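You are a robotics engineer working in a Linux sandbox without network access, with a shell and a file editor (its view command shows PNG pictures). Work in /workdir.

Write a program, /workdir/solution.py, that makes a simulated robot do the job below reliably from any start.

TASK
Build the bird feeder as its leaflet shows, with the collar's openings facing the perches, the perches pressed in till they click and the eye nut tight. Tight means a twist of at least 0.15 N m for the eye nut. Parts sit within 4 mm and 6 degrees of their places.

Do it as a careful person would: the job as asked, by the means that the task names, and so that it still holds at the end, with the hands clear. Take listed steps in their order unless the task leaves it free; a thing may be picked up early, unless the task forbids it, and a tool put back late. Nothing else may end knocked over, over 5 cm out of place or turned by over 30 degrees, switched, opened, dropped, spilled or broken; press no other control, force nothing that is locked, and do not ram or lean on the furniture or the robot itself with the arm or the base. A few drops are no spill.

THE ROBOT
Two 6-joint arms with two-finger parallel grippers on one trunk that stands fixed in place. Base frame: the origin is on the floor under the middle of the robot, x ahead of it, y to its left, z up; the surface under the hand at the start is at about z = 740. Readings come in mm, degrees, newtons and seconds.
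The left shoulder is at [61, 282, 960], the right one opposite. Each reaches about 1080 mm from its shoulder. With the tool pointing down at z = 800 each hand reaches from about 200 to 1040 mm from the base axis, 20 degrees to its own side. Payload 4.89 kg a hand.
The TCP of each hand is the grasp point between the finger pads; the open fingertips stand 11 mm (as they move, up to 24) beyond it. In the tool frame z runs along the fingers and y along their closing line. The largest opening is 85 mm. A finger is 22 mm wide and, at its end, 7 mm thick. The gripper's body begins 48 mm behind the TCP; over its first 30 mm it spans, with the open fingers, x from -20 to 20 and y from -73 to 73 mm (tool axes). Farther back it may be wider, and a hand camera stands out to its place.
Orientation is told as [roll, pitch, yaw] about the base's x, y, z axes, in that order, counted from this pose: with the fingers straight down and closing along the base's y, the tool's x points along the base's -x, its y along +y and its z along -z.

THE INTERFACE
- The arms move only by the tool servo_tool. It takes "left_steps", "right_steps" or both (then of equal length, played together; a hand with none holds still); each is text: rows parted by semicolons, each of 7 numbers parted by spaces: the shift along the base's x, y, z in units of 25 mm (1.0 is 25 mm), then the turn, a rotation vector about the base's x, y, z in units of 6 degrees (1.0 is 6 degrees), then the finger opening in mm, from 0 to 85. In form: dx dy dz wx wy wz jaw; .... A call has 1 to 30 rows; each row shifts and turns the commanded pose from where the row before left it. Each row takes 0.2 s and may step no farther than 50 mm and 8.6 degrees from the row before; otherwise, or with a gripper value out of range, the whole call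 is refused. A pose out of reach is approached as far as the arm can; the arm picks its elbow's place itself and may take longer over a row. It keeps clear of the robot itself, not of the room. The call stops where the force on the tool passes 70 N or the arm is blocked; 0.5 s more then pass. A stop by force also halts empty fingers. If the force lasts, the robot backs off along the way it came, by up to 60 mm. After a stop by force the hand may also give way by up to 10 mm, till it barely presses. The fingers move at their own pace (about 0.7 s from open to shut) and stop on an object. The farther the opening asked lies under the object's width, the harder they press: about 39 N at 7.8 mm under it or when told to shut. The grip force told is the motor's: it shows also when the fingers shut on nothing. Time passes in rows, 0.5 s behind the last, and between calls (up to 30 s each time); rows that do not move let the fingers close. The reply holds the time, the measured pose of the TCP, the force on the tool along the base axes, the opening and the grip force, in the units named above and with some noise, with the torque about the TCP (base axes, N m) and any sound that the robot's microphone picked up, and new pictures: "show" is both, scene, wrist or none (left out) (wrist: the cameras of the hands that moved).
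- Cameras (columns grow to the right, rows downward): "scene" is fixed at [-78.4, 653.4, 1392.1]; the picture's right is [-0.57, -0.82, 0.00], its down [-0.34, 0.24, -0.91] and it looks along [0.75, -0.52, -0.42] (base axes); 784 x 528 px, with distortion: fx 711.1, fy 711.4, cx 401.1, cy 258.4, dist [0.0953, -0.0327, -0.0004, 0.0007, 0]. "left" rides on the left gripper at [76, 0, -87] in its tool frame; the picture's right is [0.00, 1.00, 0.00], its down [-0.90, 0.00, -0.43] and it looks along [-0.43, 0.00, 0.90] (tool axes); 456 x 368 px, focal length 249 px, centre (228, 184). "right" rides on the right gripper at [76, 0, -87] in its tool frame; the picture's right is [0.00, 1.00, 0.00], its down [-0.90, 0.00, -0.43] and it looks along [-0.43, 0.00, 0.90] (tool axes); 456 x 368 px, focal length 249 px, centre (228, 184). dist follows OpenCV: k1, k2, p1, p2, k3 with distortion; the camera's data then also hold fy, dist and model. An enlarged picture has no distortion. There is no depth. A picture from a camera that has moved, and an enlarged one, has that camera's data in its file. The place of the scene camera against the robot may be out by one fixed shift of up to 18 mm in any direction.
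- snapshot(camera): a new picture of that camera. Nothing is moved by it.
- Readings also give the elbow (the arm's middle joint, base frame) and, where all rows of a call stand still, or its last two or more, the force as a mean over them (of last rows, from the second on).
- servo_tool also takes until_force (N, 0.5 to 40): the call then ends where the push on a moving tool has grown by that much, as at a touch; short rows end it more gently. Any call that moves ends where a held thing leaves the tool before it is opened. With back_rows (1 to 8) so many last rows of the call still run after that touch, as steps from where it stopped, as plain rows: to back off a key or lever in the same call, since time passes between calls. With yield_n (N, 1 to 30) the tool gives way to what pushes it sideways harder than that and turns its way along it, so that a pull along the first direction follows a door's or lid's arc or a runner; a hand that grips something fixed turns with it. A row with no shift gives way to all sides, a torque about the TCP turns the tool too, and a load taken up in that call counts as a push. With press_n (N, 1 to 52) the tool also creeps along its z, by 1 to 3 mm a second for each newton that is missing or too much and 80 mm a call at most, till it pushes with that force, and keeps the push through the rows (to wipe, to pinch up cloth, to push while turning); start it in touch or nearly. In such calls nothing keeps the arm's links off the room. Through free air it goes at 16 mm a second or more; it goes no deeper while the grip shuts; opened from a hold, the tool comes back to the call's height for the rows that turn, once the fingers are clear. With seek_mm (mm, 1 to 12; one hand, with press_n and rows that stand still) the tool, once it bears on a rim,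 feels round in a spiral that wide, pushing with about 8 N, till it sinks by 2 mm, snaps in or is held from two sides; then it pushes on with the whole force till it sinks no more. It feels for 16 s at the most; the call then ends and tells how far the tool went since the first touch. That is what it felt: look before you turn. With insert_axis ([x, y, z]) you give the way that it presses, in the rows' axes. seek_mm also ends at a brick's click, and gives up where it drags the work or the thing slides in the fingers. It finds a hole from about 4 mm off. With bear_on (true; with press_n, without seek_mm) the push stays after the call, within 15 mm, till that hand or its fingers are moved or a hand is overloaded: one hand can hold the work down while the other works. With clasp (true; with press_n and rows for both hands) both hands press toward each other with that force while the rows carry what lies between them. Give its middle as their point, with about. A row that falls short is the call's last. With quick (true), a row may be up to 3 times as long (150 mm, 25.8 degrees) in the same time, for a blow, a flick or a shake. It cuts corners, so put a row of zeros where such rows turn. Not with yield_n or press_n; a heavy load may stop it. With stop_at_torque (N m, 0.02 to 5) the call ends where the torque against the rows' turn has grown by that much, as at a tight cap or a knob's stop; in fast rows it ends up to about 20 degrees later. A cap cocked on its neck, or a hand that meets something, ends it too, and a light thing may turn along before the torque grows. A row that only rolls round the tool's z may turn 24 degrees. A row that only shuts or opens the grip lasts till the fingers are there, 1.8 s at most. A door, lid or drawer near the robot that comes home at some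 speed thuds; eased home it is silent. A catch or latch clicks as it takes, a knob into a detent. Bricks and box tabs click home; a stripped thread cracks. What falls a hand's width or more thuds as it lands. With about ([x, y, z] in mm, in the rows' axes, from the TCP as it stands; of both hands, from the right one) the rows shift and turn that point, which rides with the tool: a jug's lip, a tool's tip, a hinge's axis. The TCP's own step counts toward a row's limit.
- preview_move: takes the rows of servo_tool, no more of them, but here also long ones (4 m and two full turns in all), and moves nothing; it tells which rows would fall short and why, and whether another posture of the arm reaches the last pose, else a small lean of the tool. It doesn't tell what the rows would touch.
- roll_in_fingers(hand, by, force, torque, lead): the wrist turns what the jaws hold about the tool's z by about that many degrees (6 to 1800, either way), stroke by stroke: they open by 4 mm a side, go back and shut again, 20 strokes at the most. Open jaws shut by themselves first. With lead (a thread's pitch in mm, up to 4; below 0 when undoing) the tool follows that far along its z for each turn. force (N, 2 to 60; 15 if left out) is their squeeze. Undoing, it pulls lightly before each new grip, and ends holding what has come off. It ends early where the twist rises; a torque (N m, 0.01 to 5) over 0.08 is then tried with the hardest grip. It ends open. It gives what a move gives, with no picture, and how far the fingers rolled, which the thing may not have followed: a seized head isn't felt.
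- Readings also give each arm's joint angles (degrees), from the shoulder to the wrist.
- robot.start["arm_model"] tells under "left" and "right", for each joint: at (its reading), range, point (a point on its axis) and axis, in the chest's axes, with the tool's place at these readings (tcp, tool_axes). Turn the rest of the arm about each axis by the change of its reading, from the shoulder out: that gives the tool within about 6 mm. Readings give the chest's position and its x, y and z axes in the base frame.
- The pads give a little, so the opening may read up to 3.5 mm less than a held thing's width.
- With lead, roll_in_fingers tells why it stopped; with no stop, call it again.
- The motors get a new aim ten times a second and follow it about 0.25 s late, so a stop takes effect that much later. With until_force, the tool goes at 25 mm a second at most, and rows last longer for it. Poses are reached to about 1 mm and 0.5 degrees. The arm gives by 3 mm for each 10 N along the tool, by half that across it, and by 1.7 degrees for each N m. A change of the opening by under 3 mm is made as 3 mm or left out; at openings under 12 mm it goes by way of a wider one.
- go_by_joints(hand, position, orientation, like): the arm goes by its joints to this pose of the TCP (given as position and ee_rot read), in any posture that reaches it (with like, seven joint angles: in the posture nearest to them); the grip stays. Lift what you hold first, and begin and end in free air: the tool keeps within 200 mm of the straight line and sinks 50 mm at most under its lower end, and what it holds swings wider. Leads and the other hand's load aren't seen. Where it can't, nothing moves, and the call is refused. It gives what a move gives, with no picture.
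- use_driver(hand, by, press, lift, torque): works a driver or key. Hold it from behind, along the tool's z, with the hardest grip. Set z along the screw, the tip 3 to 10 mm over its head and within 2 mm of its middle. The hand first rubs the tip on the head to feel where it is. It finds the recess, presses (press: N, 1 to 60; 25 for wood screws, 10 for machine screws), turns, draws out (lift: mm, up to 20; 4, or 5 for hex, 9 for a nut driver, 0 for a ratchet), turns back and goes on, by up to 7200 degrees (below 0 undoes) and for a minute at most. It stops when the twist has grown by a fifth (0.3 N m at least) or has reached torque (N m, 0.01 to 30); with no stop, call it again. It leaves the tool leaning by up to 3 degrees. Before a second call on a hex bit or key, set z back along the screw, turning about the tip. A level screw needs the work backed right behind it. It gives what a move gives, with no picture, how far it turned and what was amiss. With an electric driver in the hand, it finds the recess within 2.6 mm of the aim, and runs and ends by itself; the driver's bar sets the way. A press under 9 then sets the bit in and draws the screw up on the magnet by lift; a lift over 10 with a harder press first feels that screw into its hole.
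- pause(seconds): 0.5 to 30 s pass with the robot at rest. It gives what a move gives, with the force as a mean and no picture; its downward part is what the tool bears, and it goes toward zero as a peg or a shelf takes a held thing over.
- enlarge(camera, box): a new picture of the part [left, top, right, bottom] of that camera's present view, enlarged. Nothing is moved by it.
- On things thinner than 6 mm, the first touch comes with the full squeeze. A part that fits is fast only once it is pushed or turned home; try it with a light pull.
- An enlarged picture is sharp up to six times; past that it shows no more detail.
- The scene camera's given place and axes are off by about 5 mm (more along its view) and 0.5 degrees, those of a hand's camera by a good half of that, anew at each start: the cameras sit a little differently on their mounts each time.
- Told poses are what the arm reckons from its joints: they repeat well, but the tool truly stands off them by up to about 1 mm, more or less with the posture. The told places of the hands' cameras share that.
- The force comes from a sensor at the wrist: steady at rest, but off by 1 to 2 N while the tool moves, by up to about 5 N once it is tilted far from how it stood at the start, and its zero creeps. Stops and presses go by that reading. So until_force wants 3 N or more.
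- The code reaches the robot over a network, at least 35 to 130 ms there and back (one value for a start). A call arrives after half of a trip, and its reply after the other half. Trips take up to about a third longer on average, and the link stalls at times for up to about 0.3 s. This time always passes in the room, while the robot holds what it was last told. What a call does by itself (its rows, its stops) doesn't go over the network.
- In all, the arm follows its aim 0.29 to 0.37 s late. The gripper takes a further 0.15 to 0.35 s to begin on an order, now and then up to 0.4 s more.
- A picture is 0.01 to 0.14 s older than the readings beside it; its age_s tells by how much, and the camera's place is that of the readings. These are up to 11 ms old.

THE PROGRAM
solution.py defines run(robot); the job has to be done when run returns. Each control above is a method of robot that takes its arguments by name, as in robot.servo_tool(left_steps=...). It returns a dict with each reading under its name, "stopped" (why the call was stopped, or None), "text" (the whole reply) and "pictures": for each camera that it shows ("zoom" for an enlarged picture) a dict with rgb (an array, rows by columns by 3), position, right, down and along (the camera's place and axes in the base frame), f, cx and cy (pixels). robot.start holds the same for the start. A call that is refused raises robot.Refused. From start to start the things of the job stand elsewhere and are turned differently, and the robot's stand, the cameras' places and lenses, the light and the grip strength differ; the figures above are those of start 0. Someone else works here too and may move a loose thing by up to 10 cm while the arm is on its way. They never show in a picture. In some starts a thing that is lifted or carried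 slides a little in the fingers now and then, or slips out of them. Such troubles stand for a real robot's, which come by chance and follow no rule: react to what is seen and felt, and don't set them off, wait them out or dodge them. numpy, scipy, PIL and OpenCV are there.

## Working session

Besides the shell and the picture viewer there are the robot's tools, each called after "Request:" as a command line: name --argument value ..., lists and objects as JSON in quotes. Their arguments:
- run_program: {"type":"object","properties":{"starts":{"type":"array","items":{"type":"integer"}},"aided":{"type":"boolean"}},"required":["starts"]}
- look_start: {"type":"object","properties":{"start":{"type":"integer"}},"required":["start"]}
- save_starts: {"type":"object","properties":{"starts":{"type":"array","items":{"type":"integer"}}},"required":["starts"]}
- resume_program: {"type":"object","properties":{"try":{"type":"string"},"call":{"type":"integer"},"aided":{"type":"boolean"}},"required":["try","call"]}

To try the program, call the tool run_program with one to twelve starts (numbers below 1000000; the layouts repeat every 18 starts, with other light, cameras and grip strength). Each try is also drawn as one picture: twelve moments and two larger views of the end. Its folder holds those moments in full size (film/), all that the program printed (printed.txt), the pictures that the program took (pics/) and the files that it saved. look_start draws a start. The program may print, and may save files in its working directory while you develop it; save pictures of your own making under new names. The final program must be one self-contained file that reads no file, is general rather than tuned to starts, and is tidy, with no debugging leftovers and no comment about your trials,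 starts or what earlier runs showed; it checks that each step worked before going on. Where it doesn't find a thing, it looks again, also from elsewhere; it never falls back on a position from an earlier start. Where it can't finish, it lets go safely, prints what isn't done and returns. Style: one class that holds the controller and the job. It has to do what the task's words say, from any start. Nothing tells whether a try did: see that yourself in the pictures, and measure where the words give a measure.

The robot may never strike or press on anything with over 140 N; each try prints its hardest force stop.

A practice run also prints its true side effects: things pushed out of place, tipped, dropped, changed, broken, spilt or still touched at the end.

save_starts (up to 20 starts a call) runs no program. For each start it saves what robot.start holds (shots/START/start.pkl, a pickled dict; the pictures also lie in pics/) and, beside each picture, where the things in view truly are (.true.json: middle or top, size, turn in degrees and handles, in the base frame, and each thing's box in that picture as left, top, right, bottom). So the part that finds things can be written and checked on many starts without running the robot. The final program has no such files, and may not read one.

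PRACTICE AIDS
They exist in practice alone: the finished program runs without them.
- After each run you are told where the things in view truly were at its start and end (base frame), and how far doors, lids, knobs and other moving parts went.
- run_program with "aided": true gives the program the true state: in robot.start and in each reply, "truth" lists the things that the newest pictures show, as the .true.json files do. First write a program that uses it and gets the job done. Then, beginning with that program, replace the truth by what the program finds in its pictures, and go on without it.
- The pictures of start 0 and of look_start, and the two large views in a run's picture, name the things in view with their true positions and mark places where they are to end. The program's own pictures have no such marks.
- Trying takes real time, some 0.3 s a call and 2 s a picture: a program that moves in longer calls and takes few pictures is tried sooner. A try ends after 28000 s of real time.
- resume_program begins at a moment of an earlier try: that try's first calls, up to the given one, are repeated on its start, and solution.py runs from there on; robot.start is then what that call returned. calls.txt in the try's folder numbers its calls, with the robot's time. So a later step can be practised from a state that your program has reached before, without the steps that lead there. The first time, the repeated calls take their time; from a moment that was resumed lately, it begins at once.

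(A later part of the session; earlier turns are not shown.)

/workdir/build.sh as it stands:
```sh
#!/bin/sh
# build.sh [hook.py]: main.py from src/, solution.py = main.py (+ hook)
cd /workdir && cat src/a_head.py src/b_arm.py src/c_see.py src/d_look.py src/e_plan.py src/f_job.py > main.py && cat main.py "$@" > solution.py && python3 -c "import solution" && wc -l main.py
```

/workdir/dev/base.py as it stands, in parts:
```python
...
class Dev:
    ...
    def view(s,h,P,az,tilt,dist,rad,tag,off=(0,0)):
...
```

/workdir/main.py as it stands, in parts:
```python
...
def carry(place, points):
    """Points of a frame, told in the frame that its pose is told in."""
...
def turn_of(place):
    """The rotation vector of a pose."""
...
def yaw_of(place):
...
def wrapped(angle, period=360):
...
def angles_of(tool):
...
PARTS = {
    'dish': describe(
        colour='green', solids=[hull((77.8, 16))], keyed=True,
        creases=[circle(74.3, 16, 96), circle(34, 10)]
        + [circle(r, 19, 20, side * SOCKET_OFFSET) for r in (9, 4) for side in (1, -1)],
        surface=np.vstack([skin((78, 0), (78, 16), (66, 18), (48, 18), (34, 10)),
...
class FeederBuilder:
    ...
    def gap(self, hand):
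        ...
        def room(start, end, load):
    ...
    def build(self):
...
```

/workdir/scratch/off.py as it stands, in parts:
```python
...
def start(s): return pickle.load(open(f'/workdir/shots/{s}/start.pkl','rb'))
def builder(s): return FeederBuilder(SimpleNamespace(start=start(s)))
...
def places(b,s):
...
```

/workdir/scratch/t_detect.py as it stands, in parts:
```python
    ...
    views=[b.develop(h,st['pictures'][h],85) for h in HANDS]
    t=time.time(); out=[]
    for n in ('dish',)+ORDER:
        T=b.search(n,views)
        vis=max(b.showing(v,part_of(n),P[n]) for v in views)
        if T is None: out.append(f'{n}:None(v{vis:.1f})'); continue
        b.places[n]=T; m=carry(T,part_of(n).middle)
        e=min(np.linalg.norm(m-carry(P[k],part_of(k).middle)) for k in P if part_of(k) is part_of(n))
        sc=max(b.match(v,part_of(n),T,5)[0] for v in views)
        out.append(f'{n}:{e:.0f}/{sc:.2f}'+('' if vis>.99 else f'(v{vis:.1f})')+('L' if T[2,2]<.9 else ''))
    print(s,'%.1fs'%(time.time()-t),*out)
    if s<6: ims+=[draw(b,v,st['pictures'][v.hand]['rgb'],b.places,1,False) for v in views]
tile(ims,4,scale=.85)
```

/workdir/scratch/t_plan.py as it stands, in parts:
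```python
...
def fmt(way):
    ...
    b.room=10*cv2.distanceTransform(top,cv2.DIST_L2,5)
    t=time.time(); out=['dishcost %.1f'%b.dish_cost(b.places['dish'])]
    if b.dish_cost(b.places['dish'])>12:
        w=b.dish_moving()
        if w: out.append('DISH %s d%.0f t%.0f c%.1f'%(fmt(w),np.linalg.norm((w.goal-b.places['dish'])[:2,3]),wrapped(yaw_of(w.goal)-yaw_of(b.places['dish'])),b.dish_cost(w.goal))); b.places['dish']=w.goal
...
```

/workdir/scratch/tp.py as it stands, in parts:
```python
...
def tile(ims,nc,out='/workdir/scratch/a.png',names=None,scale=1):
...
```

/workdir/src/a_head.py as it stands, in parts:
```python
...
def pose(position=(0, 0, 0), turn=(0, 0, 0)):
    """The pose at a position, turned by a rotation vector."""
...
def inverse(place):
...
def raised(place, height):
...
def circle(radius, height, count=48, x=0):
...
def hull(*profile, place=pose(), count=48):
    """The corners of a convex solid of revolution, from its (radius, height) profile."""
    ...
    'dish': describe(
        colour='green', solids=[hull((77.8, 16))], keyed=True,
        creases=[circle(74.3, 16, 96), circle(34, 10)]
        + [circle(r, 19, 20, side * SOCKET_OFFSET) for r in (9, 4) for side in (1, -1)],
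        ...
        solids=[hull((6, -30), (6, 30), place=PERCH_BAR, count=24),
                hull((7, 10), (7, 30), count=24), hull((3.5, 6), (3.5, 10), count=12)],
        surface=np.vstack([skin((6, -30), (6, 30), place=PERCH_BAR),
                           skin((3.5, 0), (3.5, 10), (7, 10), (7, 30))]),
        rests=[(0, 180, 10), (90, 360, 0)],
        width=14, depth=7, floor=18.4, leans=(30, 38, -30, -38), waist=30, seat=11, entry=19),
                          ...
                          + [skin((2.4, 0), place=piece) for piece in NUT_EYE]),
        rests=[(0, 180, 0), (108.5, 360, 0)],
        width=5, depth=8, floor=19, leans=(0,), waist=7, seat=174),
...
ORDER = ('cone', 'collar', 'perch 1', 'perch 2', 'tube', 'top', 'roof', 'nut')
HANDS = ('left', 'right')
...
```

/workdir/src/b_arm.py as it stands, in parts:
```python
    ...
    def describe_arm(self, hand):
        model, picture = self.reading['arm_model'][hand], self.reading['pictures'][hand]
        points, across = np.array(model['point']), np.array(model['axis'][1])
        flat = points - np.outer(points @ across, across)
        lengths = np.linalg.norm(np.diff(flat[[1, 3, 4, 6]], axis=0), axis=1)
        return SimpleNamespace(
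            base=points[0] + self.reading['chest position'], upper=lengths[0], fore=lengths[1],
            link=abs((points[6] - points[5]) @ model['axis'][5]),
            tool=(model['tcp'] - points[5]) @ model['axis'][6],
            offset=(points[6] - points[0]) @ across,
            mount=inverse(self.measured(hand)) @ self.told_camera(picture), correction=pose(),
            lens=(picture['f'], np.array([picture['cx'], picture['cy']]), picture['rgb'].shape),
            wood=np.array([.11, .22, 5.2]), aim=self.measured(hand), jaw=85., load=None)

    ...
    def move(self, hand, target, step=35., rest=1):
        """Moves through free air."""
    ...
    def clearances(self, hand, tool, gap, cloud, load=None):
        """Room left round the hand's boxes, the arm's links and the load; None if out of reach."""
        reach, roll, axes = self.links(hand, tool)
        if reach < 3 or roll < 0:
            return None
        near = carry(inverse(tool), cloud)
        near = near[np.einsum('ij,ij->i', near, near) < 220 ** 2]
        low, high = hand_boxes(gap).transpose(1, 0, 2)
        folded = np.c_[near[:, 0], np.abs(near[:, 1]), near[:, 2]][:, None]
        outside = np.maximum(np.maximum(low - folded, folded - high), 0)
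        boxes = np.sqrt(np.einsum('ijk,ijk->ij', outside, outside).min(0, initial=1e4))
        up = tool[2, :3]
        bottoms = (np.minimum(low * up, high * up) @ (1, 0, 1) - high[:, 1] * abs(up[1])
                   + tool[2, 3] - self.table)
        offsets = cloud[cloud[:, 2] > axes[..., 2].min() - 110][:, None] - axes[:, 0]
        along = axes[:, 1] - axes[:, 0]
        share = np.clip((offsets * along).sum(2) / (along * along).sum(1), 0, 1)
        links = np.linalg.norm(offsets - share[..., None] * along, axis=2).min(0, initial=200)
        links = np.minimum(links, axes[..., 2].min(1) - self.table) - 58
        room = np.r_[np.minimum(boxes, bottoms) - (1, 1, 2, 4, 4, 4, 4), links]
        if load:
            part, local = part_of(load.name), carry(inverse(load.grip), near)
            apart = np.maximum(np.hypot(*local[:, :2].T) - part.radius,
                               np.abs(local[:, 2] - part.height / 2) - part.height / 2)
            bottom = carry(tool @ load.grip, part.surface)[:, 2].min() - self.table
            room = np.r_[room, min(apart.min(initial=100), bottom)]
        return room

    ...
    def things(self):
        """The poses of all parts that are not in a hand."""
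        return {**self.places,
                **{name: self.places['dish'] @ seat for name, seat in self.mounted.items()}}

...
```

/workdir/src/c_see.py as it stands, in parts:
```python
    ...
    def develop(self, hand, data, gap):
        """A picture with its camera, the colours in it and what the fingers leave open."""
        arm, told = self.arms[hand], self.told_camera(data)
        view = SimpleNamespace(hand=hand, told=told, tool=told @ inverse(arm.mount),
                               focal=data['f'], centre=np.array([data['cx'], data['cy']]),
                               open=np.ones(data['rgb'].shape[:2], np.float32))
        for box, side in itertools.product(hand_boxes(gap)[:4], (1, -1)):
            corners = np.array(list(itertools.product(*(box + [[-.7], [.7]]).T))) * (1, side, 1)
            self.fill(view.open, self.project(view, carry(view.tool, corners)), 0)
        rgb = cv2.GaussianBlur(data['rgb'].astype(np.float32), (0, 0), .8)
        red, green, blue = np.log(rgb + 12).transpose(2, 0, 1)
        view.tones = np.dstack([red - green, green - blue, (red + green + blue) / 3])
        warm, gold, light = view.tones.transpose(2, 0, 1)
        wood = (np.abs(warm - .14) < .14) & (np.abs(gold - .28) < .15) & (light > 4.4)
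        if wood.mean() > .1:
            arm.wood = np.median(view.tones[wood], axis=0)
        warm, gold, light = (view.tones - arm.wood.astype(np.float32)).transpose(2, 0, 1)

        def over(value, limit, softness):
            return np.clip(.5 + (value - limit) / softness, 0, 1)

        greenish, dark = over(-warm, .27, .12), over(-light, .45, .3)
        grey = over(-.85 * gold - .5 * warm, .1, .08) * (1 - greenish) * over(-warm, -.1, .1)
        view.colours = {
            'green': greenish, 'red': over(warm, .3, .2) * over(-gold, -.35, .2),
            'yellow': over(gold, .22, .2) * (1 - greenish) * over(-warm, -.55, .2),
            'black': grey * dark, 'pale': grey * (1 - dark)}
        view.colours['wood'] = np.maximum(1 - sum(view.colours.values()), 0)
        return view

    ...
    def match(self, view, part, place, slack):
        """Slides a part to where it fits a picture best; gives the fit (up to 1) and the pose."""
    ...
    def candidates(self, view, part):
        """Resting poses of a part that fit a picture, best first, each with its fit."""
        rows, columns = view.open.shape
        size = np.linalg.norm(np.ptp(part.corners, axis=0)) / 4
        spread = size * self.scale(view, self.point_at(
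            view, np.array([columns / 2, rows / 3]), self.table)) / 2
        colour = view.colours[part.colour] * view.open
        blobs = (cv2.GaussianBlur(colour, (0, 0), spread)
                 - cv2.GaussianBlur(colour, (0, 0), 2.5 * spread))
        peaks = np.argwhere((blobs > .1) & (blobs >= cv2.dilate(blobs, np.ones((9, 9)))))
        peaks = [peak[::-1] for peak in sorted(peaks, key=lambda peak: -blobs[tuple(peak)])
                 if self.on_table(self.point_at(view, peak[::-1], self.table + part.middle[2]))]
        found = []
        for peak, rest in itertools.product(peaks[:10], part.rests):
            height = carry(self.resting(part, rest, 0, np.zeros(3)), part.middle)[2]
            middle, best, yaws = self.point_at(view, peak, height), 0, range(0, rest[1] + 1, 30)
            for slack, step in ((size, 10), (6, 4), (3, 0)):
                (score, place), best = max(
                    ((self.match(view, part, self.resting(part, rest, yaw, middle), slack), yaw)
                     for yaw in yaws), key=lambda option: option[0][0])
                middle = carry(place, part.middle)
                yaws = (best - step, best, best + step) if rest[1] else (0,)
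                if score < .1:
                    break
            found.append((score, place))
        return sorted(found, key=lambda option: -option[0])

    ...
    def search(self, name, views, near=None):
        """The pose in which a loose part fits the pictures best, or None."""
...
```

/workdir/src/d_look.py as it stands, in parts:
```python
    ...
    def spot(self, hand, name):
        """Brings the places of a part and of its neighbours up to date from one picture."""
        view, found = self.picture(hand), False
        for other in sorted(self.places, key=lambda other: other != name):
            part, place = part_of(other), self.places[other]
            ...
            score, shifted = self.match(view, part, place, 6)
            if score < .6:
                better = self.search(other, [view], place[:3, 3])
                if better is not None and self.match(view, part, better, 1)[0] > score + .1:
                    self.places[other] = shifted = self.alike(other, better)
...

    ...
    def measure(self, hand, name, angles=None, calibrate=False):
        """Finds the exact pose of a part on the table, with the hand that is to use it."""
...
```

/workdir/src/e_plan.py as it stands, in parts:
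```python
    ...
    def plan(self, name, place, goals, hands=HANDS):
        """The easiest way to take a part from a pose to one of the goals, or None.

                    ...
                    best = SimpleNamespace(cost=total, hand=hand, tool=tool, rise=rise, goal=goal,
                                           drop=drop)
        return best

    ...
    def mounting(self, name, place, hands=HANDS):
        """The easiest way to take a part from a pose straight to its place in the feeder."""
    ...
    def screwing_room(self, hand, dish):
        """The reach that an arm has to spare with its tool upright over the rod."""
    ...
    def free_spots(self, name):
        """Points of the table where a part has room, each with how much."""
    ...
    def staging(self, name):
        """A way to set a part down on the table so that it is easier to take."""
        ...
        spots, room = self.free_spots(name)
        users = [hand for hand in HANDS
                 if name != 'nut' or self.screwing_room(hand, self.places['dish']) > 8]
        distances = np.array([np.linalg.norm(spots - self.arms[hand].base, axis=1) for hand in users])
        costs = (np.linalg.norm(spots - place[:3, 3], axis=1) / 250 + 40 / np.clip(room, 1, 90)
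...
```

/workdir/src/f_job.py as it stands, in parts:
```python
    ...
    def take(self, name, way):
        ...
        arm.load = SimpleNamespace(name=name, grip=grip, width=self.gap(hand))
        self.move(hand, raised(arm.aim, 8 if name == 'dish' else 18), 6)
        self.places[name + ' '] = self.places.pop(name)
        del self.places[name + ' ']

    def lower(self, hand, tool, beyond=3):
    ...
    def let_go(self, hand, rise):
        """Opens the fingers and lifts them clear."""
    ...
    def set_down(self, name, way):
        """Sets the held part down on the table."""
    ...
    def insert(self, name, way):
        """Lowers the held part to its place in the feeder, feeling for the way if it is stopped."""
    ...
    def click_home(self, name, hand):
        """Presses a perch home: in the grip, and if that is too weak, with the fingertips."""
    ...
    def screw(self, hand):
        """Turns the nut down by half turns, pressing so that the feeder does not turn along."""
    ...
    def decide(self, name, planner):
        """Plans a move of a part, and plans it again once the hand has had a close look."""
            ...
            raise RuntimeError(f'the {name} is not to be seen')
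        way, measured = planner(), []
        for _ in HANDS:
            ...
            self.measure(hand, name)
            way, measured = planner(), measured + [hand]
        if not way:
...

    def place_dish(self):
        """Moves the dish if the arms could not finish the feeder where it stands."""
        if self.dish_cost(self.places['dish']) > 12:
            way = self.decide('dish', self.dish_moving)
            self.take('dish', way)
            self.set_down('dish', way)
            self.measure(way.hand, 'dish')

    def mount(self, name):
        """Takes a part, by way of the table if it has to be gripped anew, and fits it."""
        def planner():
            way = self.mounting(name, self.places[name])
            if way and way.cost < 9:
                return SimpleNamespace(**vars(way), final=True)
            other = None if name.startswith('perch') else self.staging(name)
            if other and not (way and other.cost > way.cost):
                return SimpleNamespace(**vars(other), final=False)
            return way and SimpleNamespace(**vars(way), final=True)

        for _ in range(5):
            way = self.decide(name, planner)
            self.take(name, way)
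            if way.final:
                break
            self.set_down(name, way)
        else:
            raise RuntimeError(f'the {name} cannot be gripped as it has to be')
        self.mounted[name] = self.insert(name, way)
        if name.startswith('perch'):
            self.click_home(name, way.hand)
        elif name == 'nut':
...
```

```bash
cd /workdir && cat > dev/hook.py <<'E'


# ======== development hook (not part of the final program)
import pickle, sys, time, traceback
np.set_printoptions(precision=1, suppress=True, linewidth=200)
NAMES = {'feeder dish': 'dish', 'seed cone': 'cone', 'port collar': 'collar', 'perch': 'perch', 'seed tube': 'tube',
         'tube top': 'top', 'rain roof': 'roof', 'eye nut': 'nut'}
class Proxy:
    def __init__(s, robot):
        s.robot = robot; s.start = robot.start; s.Refused = robot.Refused; s.last = None; s.calls = 0
    def __getattr__(s, name):
        f = getattr(s.robot, name)
        def call(**kw):
            s.last = f(**kw); s.calls += 1
            h = s.last.get('heard')
            if h: print('   HEARD', h, 'call', s.calls)
            return s.last
        return call
class Debug(FeederBuilder):
    count = 0
    def develop(self, hand, data, gap):
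        stack = [f.name for f in traceback.extract_stack()[:-2] if f.name not in ('persist', 'build', 'run', '<module>')]
        self.truth = self.robot.last.get('truth') or []
        pickle.dump(dict(hand=hand, data=dict(data), gap=gap, truth=self.truth, stack=stack[-5:], places=self.places, mounted=self.mounted,
                         arms={h: vars(a) for h, a in self.arms.items()}, table=self.table, room=self.room.astype(np.float16), call=self.robot.calls),
                    open('v%03d.pkl' % self.count, 'wb'))
        self.count += 1
        return super().develop(hand, data, gap)
    def error(self, part, place):
        kind = [k for k, p in PARTS.items() if p is part][0]
        mid = carry(place, (0, 0, {'dish': 89, 'perch': 18, 'nut': 20.7}.get(kind, part.middle[2])))
        near = [t for t in self.truth if NAMES.get(t['name']) == kind]
        tilt = np.degrees(np.arccos(np.clip(place[2, 2], -1, 1)))
        text = '%s at %s yaw %.1f tilt %.1f' % (kind, mid, yaw_of(place), tilt)
        if near:
            t = min(near, key=lambda t: np.linalg.norm(mid - t['centre']))
            text += ' ERR %s dyaw %.1f truetilt %s' % (mid - t['centre'], wrapped(yaw_of(place) - t['yaw'], 90), t['tilt'])
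        return text
    def fit(self, views, part, place, *a, **k):
        out, agreeing = super().fit(views, part, place, *a, **k)
        who = traceback.extract_stack()[-2].name
        print('   v%03d %s fit %.2f moved %s' % (self.count - 1, who, agreeing, (out - place)[:3, 3]), self.error(part, out))
        return out, agreeing
    def arch_yaw(self, views, place):
        out, sure = super().arch_yaw(views, place)
        print('   arch %.2f' % sure, self.error(PARTS['collar'], out))
        return out, sure
    def survey(self, *a):
        super().survey(*a)
        print('survey', {n: (*np.round(p[:2, 3]).astype(int).tolist(), 'U' if p[2, 2] > .9 else 'L') for n, p in self.places.items()}, len(self.clutter))
    def calibrate(self):
        super().calibrate()
        for h, a in self.arms.items(): print('calib', h, a.correction[:3, 3], np.round(turn_of(a.correction), 2).tolist(), 'table %.1f' % self.table)
    def take(self, name, way):
        print('TAKE', name, way.hand, 'cost %.1f' % way.cost, angles_of(way.tool), 'goal', way.goal[:3, 3], 'call', self.robot.calls, 't', self.reading['time_s'])
        super().take(name, way)
        print('   gap', self.gap(way.hand))
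def run(robot):
    t = time.time()
    Debug(Proxy(robot)).build()
    print('real time %.0f' % (time.time() - t))
E
cat > dev/h_survey.py <<'E'
def run(robot):
    b = Debug(Proxy(robot))
    b.survey()
E
./build.sh dev/hook.py dev/h_survey.py
```

```text
1337 main.py
```

```bash
cd /workdir && sed -i "s/tool=(model\['tcp'\] - points\[5\]) @ model\['axis'\]\[6\],/tool=abs((model['tcp'] - points[5]) @ model['axis'][6]),/" src/b_arm.py && ./build.sh dev/hook.py dev/h_survey.py && cd scratch && timeout 550 python3 t_plan.py
```

```text
1337 main.py
0 5s dishcost inf DISH l[0.7 p(-29,38)] d22 t0 c6.8 cone:r[3.7 p(45,43)] collar:l[3.2 p(-29,43)] perch 1:r[2.9 p(69,29)] perch 2:l[3.8 p(-110,29)] tube:l[1.8 p(-14,38)] top:l[1.7 p(-30,24)] roof:r[1.3 p(15,20)] nut:Sl[4.4 p(-29,0)]d16>Sl[4.4 p(29,36)]d20>l[1.7 p(-29,0)]
1 2s dishcost 8.8 cone:r[3.0 p(0,42)] collar:r[2.4 p(45,43)] perch 1:l[3.5 p(-75,37)] perch 2:l[5.3 p(-75,37)] tube:r[2.0 p(14,38)] top:r[1.5 p(15,24)] roof:r[1.2 p(0,19)] nut:Sr[4.1 p(72,36)]d12>r[1.1 p(29,0)]
2 2s dishcost inf DISH r[0.5 p(14,38)] d16 t0 c5.1 cone:l[3.4 p(0,42)] collar:r[2.6 p(59,42)] perch 1:r[2.6 p(53,30)] perch 2:r[2.5 p(53,30)] tube:r[2.2 p(14,38)] top:l[2.1 p(-15,24)] roof:r[1.2 p(0,19)] nut:Sr[4.6 p(-81,-44)]d8>r[1.8 p(59,0)]
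3 2s dishcost inf DISH r[0.8 p(14,38)] d21 t0 c8.6 cone:r[3.8 p(0,42)] collar:r[2.7 p(-14,42)] perch 1:r[3.2 p(83,29)] perch 2:r[5.4 p(83,29)] tube:r[1.8 p(14,38)] top:l[2.1 p(-30,24)] roof:r[1.2 p(0,19)] nut:Sr[4.2 p(3,36)]d4>r[2.1 p(59,0)]
4 2s dishcost inf DISH r[0.6 p(14,38)] d23 t0 c6.6 cone:l[3.2 p(-14,42)] collar:r[2.4 p(45,43)] perch 1:l[3.1 p(-85,30)] perch 2:l[3.4 p(-85,38)] tube:r[1.9 p(14,38)] top:r[1.6 p(30,24)] roof:r[1.2 p(0,19)] nut:Sr[4.9 p(53,36)]d16>r[1.6 p(29,0)]
5 2s dishcost 7.3 cone:r[3.1 p(14,42)] collar:r[3.3 p(14,42)] perch 1:l[3.5 p(-82,29)] perch 2:l[3.8 p(-82,38)] tube:r[2.0 p(14,38)] top:l[2.1 p(-30,24)] roof:r[1.3 p(0,19)] nut:Sr[4.9 p(-74,-43)]d16>r[2.1 p(59,0)]
6 2s dishcost inf DISH r[0.7 p(14,38)] d34 t0 c6.4 cone:r[3.1 p(14,42)] collar:r[2.0 p(14,42)] perch 1:l[3.2 p(-74,30)] perch 2:l[3.2 p(-74,30)] tube:r[1.9 p(14,38)] top:r[1.5 p(15,24)] roof:r[1.2 p(0,19)] nut:Sl[6.9 p(18,-44)]d63>r[2.0 p(59,0)]
7 2s dishcost inf DISH r[1.0 p(29,38)] d41 t0 c8.9 cone:r[3.4 p(29,43)] collar:l[5.2 p(-75,43)] perch 1:r[4.4 p(123,29)] perch 2:l[4.5 p(-57,38)] tube:r[1.8 p(14,38)] top:r[1.6 p(15,24)] roof:r[1.2 p(0,19)] nut:Sr[5.4 p(-104,-43)]d123>r[2.2 p(59,0)]
8 3s dishcost 6.3 cone:l[3.4 p(0,42)] collar:r[2.9 p(14,42)] perch 1:l[3.1 p(-56,30)] perch 2:l[3.2 p(-56,30)] tube:r[1.9 p(0,37)] top:r[1.5 p(15,24)] roof:r[1.2 p(15,20)] nut:FAIL
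9 2s dishcost inf DISH r[0.6 p(14,38)] d52 t0 c6.7 cone:l[3.3 p(-14,42)] collar:l[2.5 p(0,42)] perch 1:r[3.3 p(92,30)] perch 2:r[3.4 p(92,30)] tube:r[1.9 p(14,38)] top:r[1.5 p(15,24)] roof:r[1.2 p(15,20)] nut:Sr[5.5 p(75,36)]d152>r[1.8 p(29,0)]
10 2s dishcost 6.8 cone:l[3.2 p(-29,43)] collar:r[2.9 p(59,42)] perch 1:l[3.2 p(-75,29)] perch 2:l[3.6 p(-75,37)] tube:r[1.9 p(0,37)] top:l[1.8 p(-30,24)] roof:r[1.2 p(0,19)] nut:Sr[4.2 p(53,35)]d4>r[1.2 p(29,0)]
11 2s dishcost inf DISH r[0.9 p(0,37)] d23 t25 c6.4 cone:r[3.4 p(14,42)] collar:r[2.5 p(-14,42)] perch 1:l[3.0 p(-75,29)] perch 2:l[3.4 p(-75,37)] tube:r[2.0 p(14,38)] top:r[1.6 p(30,24)] roof:r[1.2 p(0,19)] nut:Sl[4.7 p(-3,36)]d58>r[1.9 p(-29,0)]
12 2s dishcost 5.6 cone:r[3.4 p(-29,43)] collar:l[3.6 p(-45,37)] perch 1:r[2.9 p(60,29)] perch 2:r[2.8 p(60,29)] tube:r[1.8 p(0,37)] top:r[1.9 p(0,24)] roof:r[1.2 p(0,19)] nut:Sl[4.4 p(9,36)]d22>r[1.4 p(-29,0)]
13 2s dishcost inf DISH r[1.1 p(0,37)] d33 t-25 c7.3 cone:l[3.2 p(-14,42)] collar:l[2.8 p(0,42)] perch 1:r[3.7 p(68,29)] perch 2:r[3.6 p(68,29)] tube:r[1.8 p(14,38)] top:l[1.9 p(-30,24)] roof:r[1.3 p(0,19)] nut:Sl[4.9 p(21,35)]d28>r[2.2 p(-29,0)]
14 2s dishcost inf DISH l[0.6 p(-14,38)] d60 t0 c5.4 cone:l[3.1 p(-29,43)] collar:r[2.4 p(-14,42)] perch 1:r[2.7 p(54,29)] perch 2:r[2.8 p(54,37)] tube:r[2.0 p(14,38)] top:l[1.5 p(-15,24)] roof:r[1.9 p(15,28)] nut:Sr[4.5 p(-1,36)]d198>l[2.7 p(59,0)]
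15 1s dishcost 7.0 cone:r[3.8 p(59,42)] collar:l[2.3 p(-29,43)] perch 1:l[3.2 p(-85,30)] perch 2:r[3.9 p(95,30)] tube:r[1.8 p(0,37)] top:l[2.9 p(-30,31)] roof:r[1.2 p(0,19)] nut:Sl[4.9 p(-72,36)]d104>r[1.3 p(-29,0)]
16 2s dishcost inf DISH r[0.6 p(14,38)] d27 t0 c10.0 cone:l[4.0 p(-14,42)] collar:r[2.8 p(-14,42)] perch 1:r[3.0 p(72,30)] perch 2:r[7.0 p(72,38)] tube:r[1.8 p(14,38)] top:r[1.5 p(15,24)] roof:r[1.2 p(0,19)] nut:Sl[5.1 p(-83,36)]d202>r[1.5 p(0,0)]
17 1s dishcost 6.8 cone:l[5.0 p(-75,43)] collar:l[2.3 p(-14,42)] perch 1:r[3.4 p(90,30)] perch 2:l[3.4 p(-90,30)] tube:r[2.8 p(59,38)] top:r[1.9 p(30,24)] roof:r[1.1 p(0,19)] nut:Sl[4.5 p(12,-44)]d23>r[1.3 p(59,0)]
```

Request:
run_program --starts '[1,11,4,14]' --aided true

```text
start 1: the program ran to its end; ended at 23 s after 15 calls; force stops 0; side effects: none; picture: runs/014_start1/film.png
truly, at the start (base frame, mm): feeder dish middle [836.0, -224.0, 829.0], turned -104.0 degrees; seed cone middle [688.0, -207.0, 754.0], turned 86.0 degrees; port collar middle [730.0, -67.0, 760.0], turned 135.0 degrees; seed tube middle [978.0, -291.0, 790.0], turned -159.0 degrees; tube top middle [752.0, 92.0, 747.0], turned -49.0 degrees; rain roof middle [796.0, -480.0, 758.0], turned 153.0 degrees; perch middle [872.0, -28.0, 764.0], turned 14.0 degrees; perch middle [940.0, -10.0, 764.0], turned 14.0 degrees; eye nut middle [664.0, 27.0, 749.0], turned -18.0 degrees; perch block middle [906.0, -19.0, 748.0], turned -76.0 degrees
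truly, at the end (base frame, mm): feeder dish middle [836.0, -224.0, 829.0], turned -104.0 degrees; seed cone middle [688.0, -207.0, 754.0], turned 86.0 degrees; port collar middle [730.0, -67.0, 760.0], turned 135.0 degrees; seed tube middle [978.0, -291.0, 790.0], turned -159.0 degrees; tube top middle [752.0, 92.0, 747.0], turned -49.0 degrees; rain roof middle [796.0, -480.0, 758.0], turned 153.0 degrees; perch middle [872.0, -28.0, 764.0], turned 14.0 degrees; perch middle [940.0, -10.0, 764.0], turned 14.0 degrees; eye nut middle [664.0, 27.0, 749.0], turned -18.0 degrees; perch block middle [906.0, -19.0, 748.0], turned -76.0 degrees
survey {'dish': (837, -225, 'U'), 'cone': (688, -208, 'U'), 'collar': (732, -68, 'U'), 'perch 1': (871, -30, 'U'), 'perch 2': (936, -15, 'U'), 'tube': (980, -292, 'U'), 'top': (752, 94, 'U'), 'roof': (794, -476, 'U'), 'nut': (665, 42, 'U')} 437

start 11: the program ran to its end; ended at 21 s after 15 calls; force stops 0; side effects: none; picture: runs/014_start11/film.png
truly, at the start (base frame, mm): feeder dish middle [880.0, -108.0, 829.0], turned -4.0 degrees; seed cone middle [771.0, 254.0, 754.0], turned -105.0 degrees; port collar middle [733.0, -80.0, 760.0], turned -33.0 degrees; seed tube middle [1040.0, -272.0, 790.0], turned -109.0 degrees; tube top middle [698.0, 157.0, 747.0], turned 171.0 degrees; rain roof middle [805.0, -385.0, 758.0], turned -122.0 degrees; perch middle [848.0, 73.0, 764.0], turned 15.0 degrees; perch middle [915.0, 91.0, 764.0], turned 15.0 degrees; eye nut middle [720.0, 31.0, 749.0], turned -93.0 degrees
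truly, at the end (base frame, mm): feeder dish middle [880.0, -108.0, 829.0], turned -4.0 degrees; seed cone middle [771.0, 254.0, 754.0], turned -105.0 degrees; port collar middle [733.0, -80.0, 760.0], turned -33.0 degrees; seed tube middle [1040.0, -272.0, 790.0], turned -109.0 degrees; tube top middle [698.0, 157.0, 747.0], turned 171.0 degrees; rain roof middle [805.0, -385.0, 758.0], turned -122.0 degrees; perch middle [848.0, 73.0, 764.0], turned 15.0 degrees; perch middle [915.0, 91.0, 764.0], turned 15.0 degrees; eye nut middle [720.0, 31.0, 749.0], turned -93.0 degrees; fountain top middle [775.0, -635.0, 750.0], turned 0.0 degrees
survey {'dish': (879, -108, 'U'), 'cone': (771, 253, 'U'), 'collar': (734, -81, 'U'), 'perch 1': (845, 78, 'U'), 'perch 2': (912, 96, 'U'), 'tube': (1037, -268, 'U'), 'top': (698, 157, 'U'), 'roof': (803, -383, 'U'), 'nut': (739, 27, 'L')} 507

start 4: the program ran to its end; ended at 21 s after 14 calls; force stops 0; side effects: none; picture: runs/014_start4/film.png
truly, at the start (base frame, mm): feeder dish middle [882.0, -114.0, 829.0], turned 22.0 degrees; seed cone middle [778.0, 136.0, 754.0], turned -111.0 degrees; port collar middle [697.0, 26.0, 760.0], turned -103.0 degrees; seed tube middle [949.0, -299.0, 790.0], turned 164.0 degrees; tube top middle [692.0, 161.0, 747.0], turned 22.0 degrees; rain roof middle [780.0, -494.0, 758.0], turned 12.0 degrees; perch middle [795.0, 48.0, 764.0], turned 5.0 degrees; perch middle [865.0, 54.0, 764.0], turned 5.0 degrees; eye nut middle [768.0, -283.0, 749.0], turned -37.0 degrees; perch block middle [830.0, 51.0, 748.0], turned -85.0 degrees
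truly, at the end (base frame, mm): feeder dish middle [882.0, -114.0, 829.0], turned 22.0 degrees; seed cone middle [778.0, 136.0, 754.0], turned -111.0 degrees; port collar middle [697.0, 26.0, 760.0], turned -103.0 degrees; seed tube middle [949.0, -299.0, 790.0], turned 164.0 degrees; tube top middle [692.0, 161.0, 747.0], turned 22.0 degrees; rain roof middle [780.0, -494.0, 758.0], turned 12.0 degrees; perch middle [795.0, 48.0, 764.0], turned 5.0 degrees; perch middle [865.0, 54.0, 764.0], turned 5.0 degrees; eye nut middle [768.0, -283.0, 749.0], turned -37.0 degrees
survey {'dish': (880, -115, 'U'), 'cone': (776, 137, 'U'), 'collar': (698, 25, 'U'), 'perch 1': (795, 47, 'U'), 'perch 2': (865, 64, 'U'), 'tube': (948, -299, 'U'), 'top': (694, 158, 'U'), 'roof': (776, -493, 'U'), 'nut': (780, -269, 'L')} 458

start 14: the program ran to its end; ended at 21 s after 15 calls; force stops 0; side effects: none; picture: runs/014_start14/film.png
truly, at the start (base frame, mm): feeder dish middle [910.0, 66.0, 829.0], turned 152.0 degrees; seed cone middle [709.0, -24.0, 754.0], turned 44.0 degrees; port collar middle [893.0, -115.0, 760.0], turned 111.0 degrees; seed tube middle [930.0, -199.0, 790.0], turned -2.0 degrees; tube top middle [719.0, 116.0, 747.0], turned -41.0 degrees; rain roof middle [877.0, -305.0, 758.0], turned 89.0 degrees; perch middle [691.0, 279.0, 764.0], turned -36.0 degrees; perch middle [748.0, 238.0, 764.0], turned -36.0 degrees; eye nut middle [658.0, -245.0, 749.0], turned -92.0 degrees; perch block middle [720.0, 258.0, 748.0], turned -126.0 degrees
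truly, at the end (base frame, mm): feeder dish middle [910.0, 66.0, 829.0], turned 152.0 degrees; seed cone middle [709.0, -24.0, 754.0], turned 44.0 degrees; port collar middle [893.0, -115.0, 760.0], turned 111.0 degrees; seed tube middle [930.0, -199.0, 790.0], turned -2.0 degrees; tube top middle [719.0, 116.0, 747.0], turned -41.0 degrees; rain roof middle [877.0, -305.0, 758.0], turned 89.0 degrees; perch middle [691.0, 279.0, 764.0], turned -36.0 degrees; perch middle [748.0, 238.0, 764.0], turned -36.0 degrees; eye nut middle [658.0, -245.0, 749.0], turned -92.0 degrees; fountain top middle [775.0, -535.0, 750.0], turned 0.0 degrees; carbon filter middle [965.0, -560.0, 751.0], turned 0.0 degrees
survey {'dish': (909, 64, 'U'), 'cone': (709, -25, 'U'), 'collar': (896, -113, 'U'), 'perch 1': (692, 279, 'U'), 'perch 2': (747, 230, 'U'), 'tube': (933, -198, 'U'), 'top': (719, 114, 'U'), 'roof': (879, -302, 'U'), 'nut': (680, -245, 'L')} 748
```

```bash
cd /workdir && cat >> scratch/off.py <<'E'
_B={}
def load(run,k):
    "builder in the state of picture k, the view, and the saved record"
    run=glob.glob(f'/workdir/runs/{run}*')[0]
    d=pickle.load(open(f'{run}/v{k:03d}.pkl','rb'))
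    b=builder(0); b.places=d['places']; b.mounted=d['mounted']; b.table=d['table']; b.room=d['room'].astype(float)
    for h,a in d['arms'].items(): vars(b.arms[h]).update(a)
    return b,b.develop(d['hand'],d['data'],d['gap']),d
def paint(v):
    C={'green':(0,170,0),'red':(255,0,0),'yellow':(255,255,0),'black':(0,0,0),'pale':(200,220,255),'wood':(130,100,70)}
    im=sum(v.colours[k][...,None]*np.array(c) for k,c in C.items())
    return np.clip(im*(0.4+0.6*v.open[...,None]),0,255).astype(np.uint8)
E
cd scratch && python3 - <<'E'
from off import *
ims=[]
for run,ks in(('014_start1',(0,2,3,4)),('014_start11',(1,2,3,4))):
    L=[load(run,k) for k in ks]
    ims+=[d['data']['rgb'] for b,v,d in L]+[paint(v) for b,v,d in L]
tile(ims,4,scale=.9)
E
```

```text
(no output)
```

View /workdir/scratch/a.png

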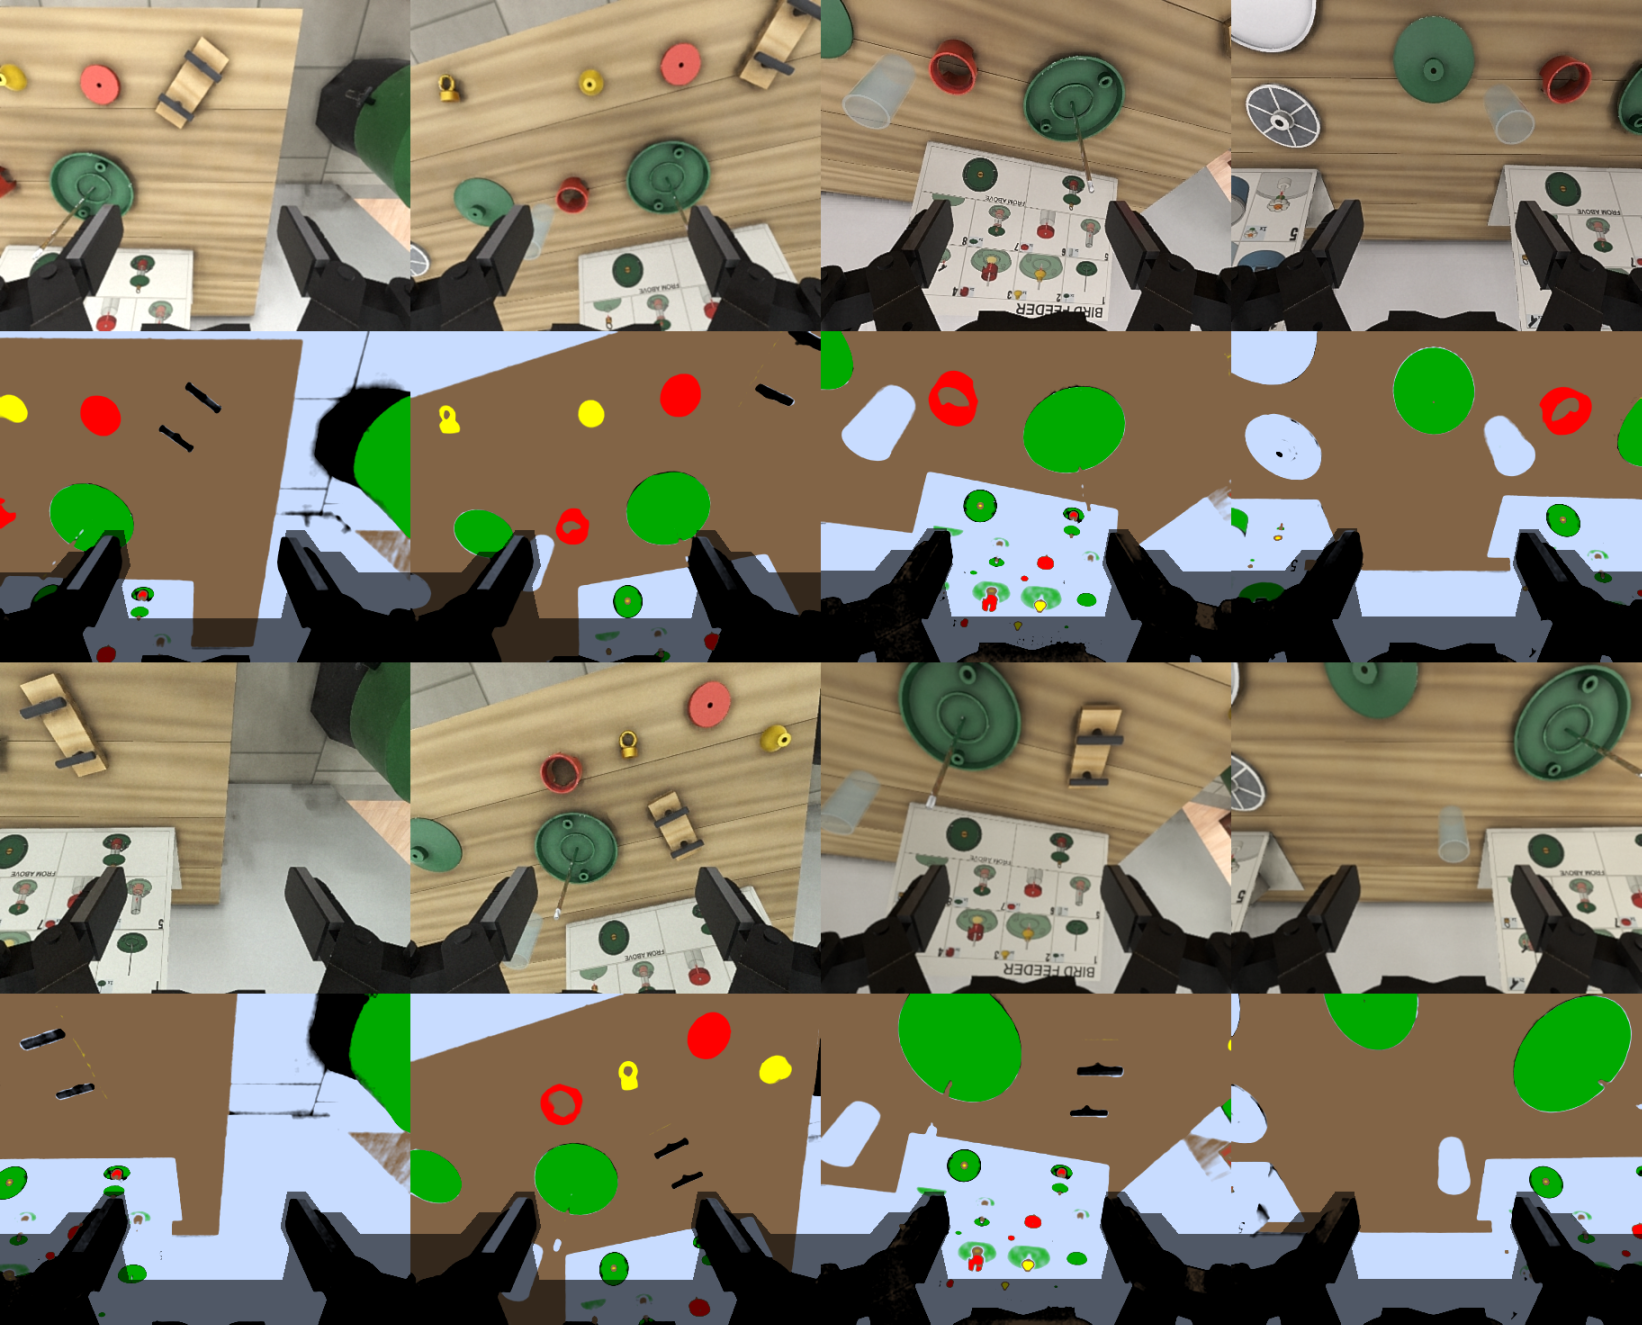

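```bash
cd /workdir && python3 - <<'E'
import re
def sub(f,a,b,n=1):
    s=open(f).read(); assert s.count(a)>=1,(f,a); assert n!=1 or s.count(a)==1,(f,a,s.count(a)); open(f,'w').write(s.replace(a,b))
open('scratch/ed.py','w').write('''def sub(f,a,b):
    f='/workdir/'+f; s=open(f).read(); assert s.count(a)==1,(f,a,s.count(a)); open(f,'w').write(s.replace(a,b))
def method(f,name,text):
    "replace a whole method"
    import re
    f='/workdir/'+f; s=open(f).read()
    m=re.search(r'(    @staticmethod\\n)?    def %s\\(.*?(?=\\n    def |\\n    @staticmethod|\\n    # ----|\\n\\ndef |\\Z)'%name,s,re.S); assert m,name
    open(f,'w').write(s[:m.start()]+(text.strip('\\n')+'\\n' if text.strip() else '')+s[m.end()+(0 if text.strip() else 1):]+('\\n' if m.end()==len(s) else ''))
''')
E
sed -i "s#run=glob.glob(f'/workdir/runs/{run}\*')\[0\]#run=f'/workdir/runs/{run}'#" scratch/off.py
cd scratch && python3 - <<'E'
from ed import *
sub('src/a_head.py',"rests=[(0, 180, 10), (90, 360, 0)]","rests=[(0, 180, 6), (90, 360, 0)]")
sub('src/a_head.py',"hull((3.5, 6), (3.5, 10), count=12)","hull((3.5, 0), (3.5, 10), count=12)")
sub('src/a_head.py',"solids=[hull((77.8, 16))]","solids=[hull((77.8, 8), (77.8, 16), count=96)]")
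sub('src/a_head.py',"creases=[circle(74.3, 16, 96), circle(34, 10)]","creases=[circle(77.8, 16, 96), circle(74.3, 16, 96), circle(34, 10)]")
sub('src/a_head.py',"rests=[(0, 180, 0), (108.5, 360, 0)]","rests=[(108.5, 360, 0), (0, 180, 0)]")
sub('src/b_arm.py',"- self.table) - 58","- self.table) - 52")
sub('src/c_see.py',"""        view.colours = {
            'green': greenish, 'red': over(warm, .3, .2) * over(-gold, -.35, .2),
            'yellow': over(gold, .22, .2) * (1 - greenish) * over(-warm, -.55, .2),
            'black': grey * dark, 'pale': grey * (1 - dark)}
""","""        reddish = over(warm, .3, .2) * over(-gold, -.35, .2)
        yellowish = over(gold, .22, .2) * (1 - greenish) * over(-warm, -.55, .2)
        sooty = over(-light, .9, .3) * (1 - np.maximum.reduce([greenish, reddish, yellowish]))
        view.colours = {'green': greenish, 'red': reddish, 'yellow': yellowish,
                        'black': np.maximum(grey * dark, sooty), 'pale': grey * (1 - dark)}
""")
sub('src/c_see.py',"""            found.append((score, place))
""","""            found.append((score - .06 * (rest is not part.rests[0]), place))
""")
sub('src/d_look.py',"            if score < .6:\n                better = self.search(other, [view], place[:3, 3])\n                if better is not None and self.match(view, part, better, 1)[0] > score + .1:",
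"            if score < .6 or other == name != 'dish':\n                better = self.search(other, [view], place[:3, 3])\n                if better is not None and self.match(view, part, better, 1)[0] > score + .03:")
method('src/e_plan.py','dish_cost','''
    def next_move(self, name):
        """The way to a part's place in the feeder, or first to a better place on the table."""
        way = self.mounting(name, self.places[name])
        if not (way and way.cost < 9) and not name.startswith('perch'):
            other = self.staging(name)
            if other and not (way and way.cost < other.cost):
                other.final = False
                return other
        return way

    def can_finish(self, dish):
        """Goes through the job in thought: whether it can be done with the dish at a pose."""
        if max(self.screwing_room(hand, dish) for hand in HANDS) < 20:
            return False
        known = self.places, self.mounted
        self.places, self.mounted = {**self.places, 'dish': dish}, dict(self.mounted)
        try:
            for name in [name for name in ORDER if name in self.places]:
                for _ in range(3):
                    way = self.next_move(name)
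                    if not way or way.cost > 8:
                        return False
                    self.places[name] = way.goal
                    if way.final:
                        break
                self.mounted[name] = inverse(dish) @ self.places.pop(name)
            return True
        finally:
            self.places, self.mounted = known
''')
method('src/e_plan.py','dish_moving','''
    def dish_goal(self):
        """The nearest free pose of the dish in which the arms can finish the feeder, or None."""
        dish = self.places['dish']
        options = sorted(
            ((np.linalg.norm(spot - dish[:3, 3]) / 40 + abs(turn) / 30 + 10 / room, turn, spot)
             for spot, room in zip(*self.free_spots('dish')) for turn in (0, -25, 25, -55, 55, 90)
             if room > 12 and max(self.screwing_room(hand, pose(spot)) for hand in HANDS) > 26),
            key=lambda option: option[0])
        tried = []
        for _, turn, spot in options:
            if len(tried) < 50 and not any(
                    turn == other and np.linalg.norm(spot - there) < 35 for other, there in tried):
                tried.append((turn, spot))
                goal = pose(spot, (0, 0, yaw_of(dish) + turn))
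                if self.plan('dish', dish, [(0, goal, 15)]) and self.can_finish(goal):
                    return goal
        return pose(tried[0][1], (0, 0, yaw_of(dish))) if tried else None
''')
sub('src/e_plan.py',"                                           drop=drop)","                                           drop=drop, final=True)")
sub('src/e_plan.py',"""        users = [hand for hand in HANDS
                 if name != 'nut' or self.screwing_room(hand, self.places['dish']) > 8]
""","""        users = [hand for hand in HANDS
                 if name != 'nut' or self.screwing_room(hand, self.places['dish']) > 8] or HANDS
""")
method('src/f_job.py','place_dish','''
    def place_dish(self):
        """Moves the dish if the arms could not finish the feeder where it stands."""
        goal = None if self.can_finish(self.places['dish']) else self.dish_goal()
        if goal is not None:
            way = self.decide('dish', lambda name: self.plan(name, self.places[name], [(0, goal, 15)]))
            self.take('dish', way)
            self.set_down('dish', way)
            self.measure(way.hand, 'dish')
''')
method('src/f_job.py','mount','''
    def mount(self, name):
        """Takes a part, by way of the table if it has to be gripped anew, and fits it."""
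        for _ in range(5):
            way = self.decide(name, self.next_move)
            self.take(name, way)
            if way.final:
                break
            self.set_down(name, way)
        else:
            raise RuntimeError(f'the {name} cannot be gripped as it has to be')
        self.mounted[name] = self.insert(name, way)
        if name.startswith('perch'):
            self.click_home(name, way.hand)
        elif name == 'nut':
            self.screw(way.hand)
        else:
            self.let_go(way.hand, way.drop)
''')
sub('src/f_job.py',"way, measured = planner(), []","way, measured = planner(name), []")
sub('src/f_job.py',"way, measured = planner(), measured + [hand]","way, measured = planner(name), measured + [hand]")
sub('src/f_job.py',"""        self.move(hand, raised(arm.aim, 8 if name == 'dish' else 18), 6)
        self.places[name + ' '] = self.places.pop(name)
        del self.places[name + ' ']
""","""        self.move(hand, raised(arm.aim, 8 if name == 'dish' else 18), 6)
""")
sub('src/b_arm.py','''        return {**self.places,
                **{name: self.places['dish'] @ seat for name, seat in self.mounted.items()}}''','''        held = [arm.load.name for arm in self.arms.values() if arm.load]
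        return {**{name: place for name, place in self.places.items() if name not in held},
                **{name: self.places['dish'] @ seat for name, seat in self.mounted.items()}}''')
sub('src/f_job.py',"        self.mounted[name] = self.insert(name, way)\n","        self.mounted[name] = self.insert(name, way)\n        del self.places[name]\n")
s=open('t_plan.py').read()
s=s[:s.index("    t=time.time()")]+'''    t=time.time(); out=[]
    if not b.can_finish(b.places['dish']):
        g=b.dish_goal()
        out.append('DISH d%.0f t%.0f ok%d'%(np.linalg.norm((g-b.places['dish'])[:2,3]),wrapped(yaw_of(g)-yaw_of(b.places['dish'])),b.can_finish(g))); b.places['dish']=g
    for n in ORDER:
        o=n+':'
        for k in range(4):
            w=b.next_move(n)
            if not w: o+='FAIL'; break
            if w.final: o+=fmt(w); break
            o+='S'+fmt(w)+'d%.0f>'%np.linalg.norm((w.goal-b.places[n])[:2,3]); b.places[n]=w.goal
        if n=='nut' or not w or w.cost>5 or k: out.append(o)
        if w: b.mounted[n]=inverse(b.places['dish'])@w.goal
        del b.places[n]
    print(s,'%.0fs'%(time.time()-t),*out,flush=True)
'''
open('t_plan.py','w').write(s)
E
cd .. && ./build.sh dev/hook.py && cd scratch && timeout 550 python3 t_plan.py
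```

```text
1344 main.py
0 5s DISH d24 t0 ok1 nut:r[4.6 p(60,0)]
1 3s perch 2:l[5.4 p(-75,37)] nut:r[1.2 p(-18,0)]
2 4s DISH d13 t0 ok1 nut:r[1.6 p(8,0)]
3 6s DISH d58 t0 ok1 nut:r[2.3 p(92,0)]
4 6s DISH d23 t0 ok1 nut:r[1.8 p(-37,0)]
5 3s nut:r[1.7 p(14,0)]
6 6s DISH d31 t0 ok1 nut:r[2.7 p(108,0)]
7 6s DISH d37 t0 ok1 collar:l[5.6 p(-75,43)] perch 2:l[5.4 p(-57,38)] nut:r[2.0 p(-14,0)]
8 223s DISH d2 t0 ok0 nut:FAIL
9 6s DISH d64 t0 ok1 nut:r[2.4 p(-14,0)]
10 3s nut:r[1.6 p(-35,0)]
11 7s DISH d23 t25 ok1 nut:r[2.2 p(87,0)]
12 3s nut:r[2.1 p(99,0)]
13 8s DISH d34 t-25 ok1 nut:r[2.5 p(111,0)]
14 5s DISH d65 t0 ok1 nut:l[2.8 p(-91,0)]
15 3s nut:r[2.1 p(17,0)]
16 8s DISH d15 t25 ok1 perch 2:l[5.5 p(-108,38)] nut:Sl[3.1 p(7,0)]d201>r[1.6 p(0,0)]
17 3s nut:r[2.0 p(101,0)]
```

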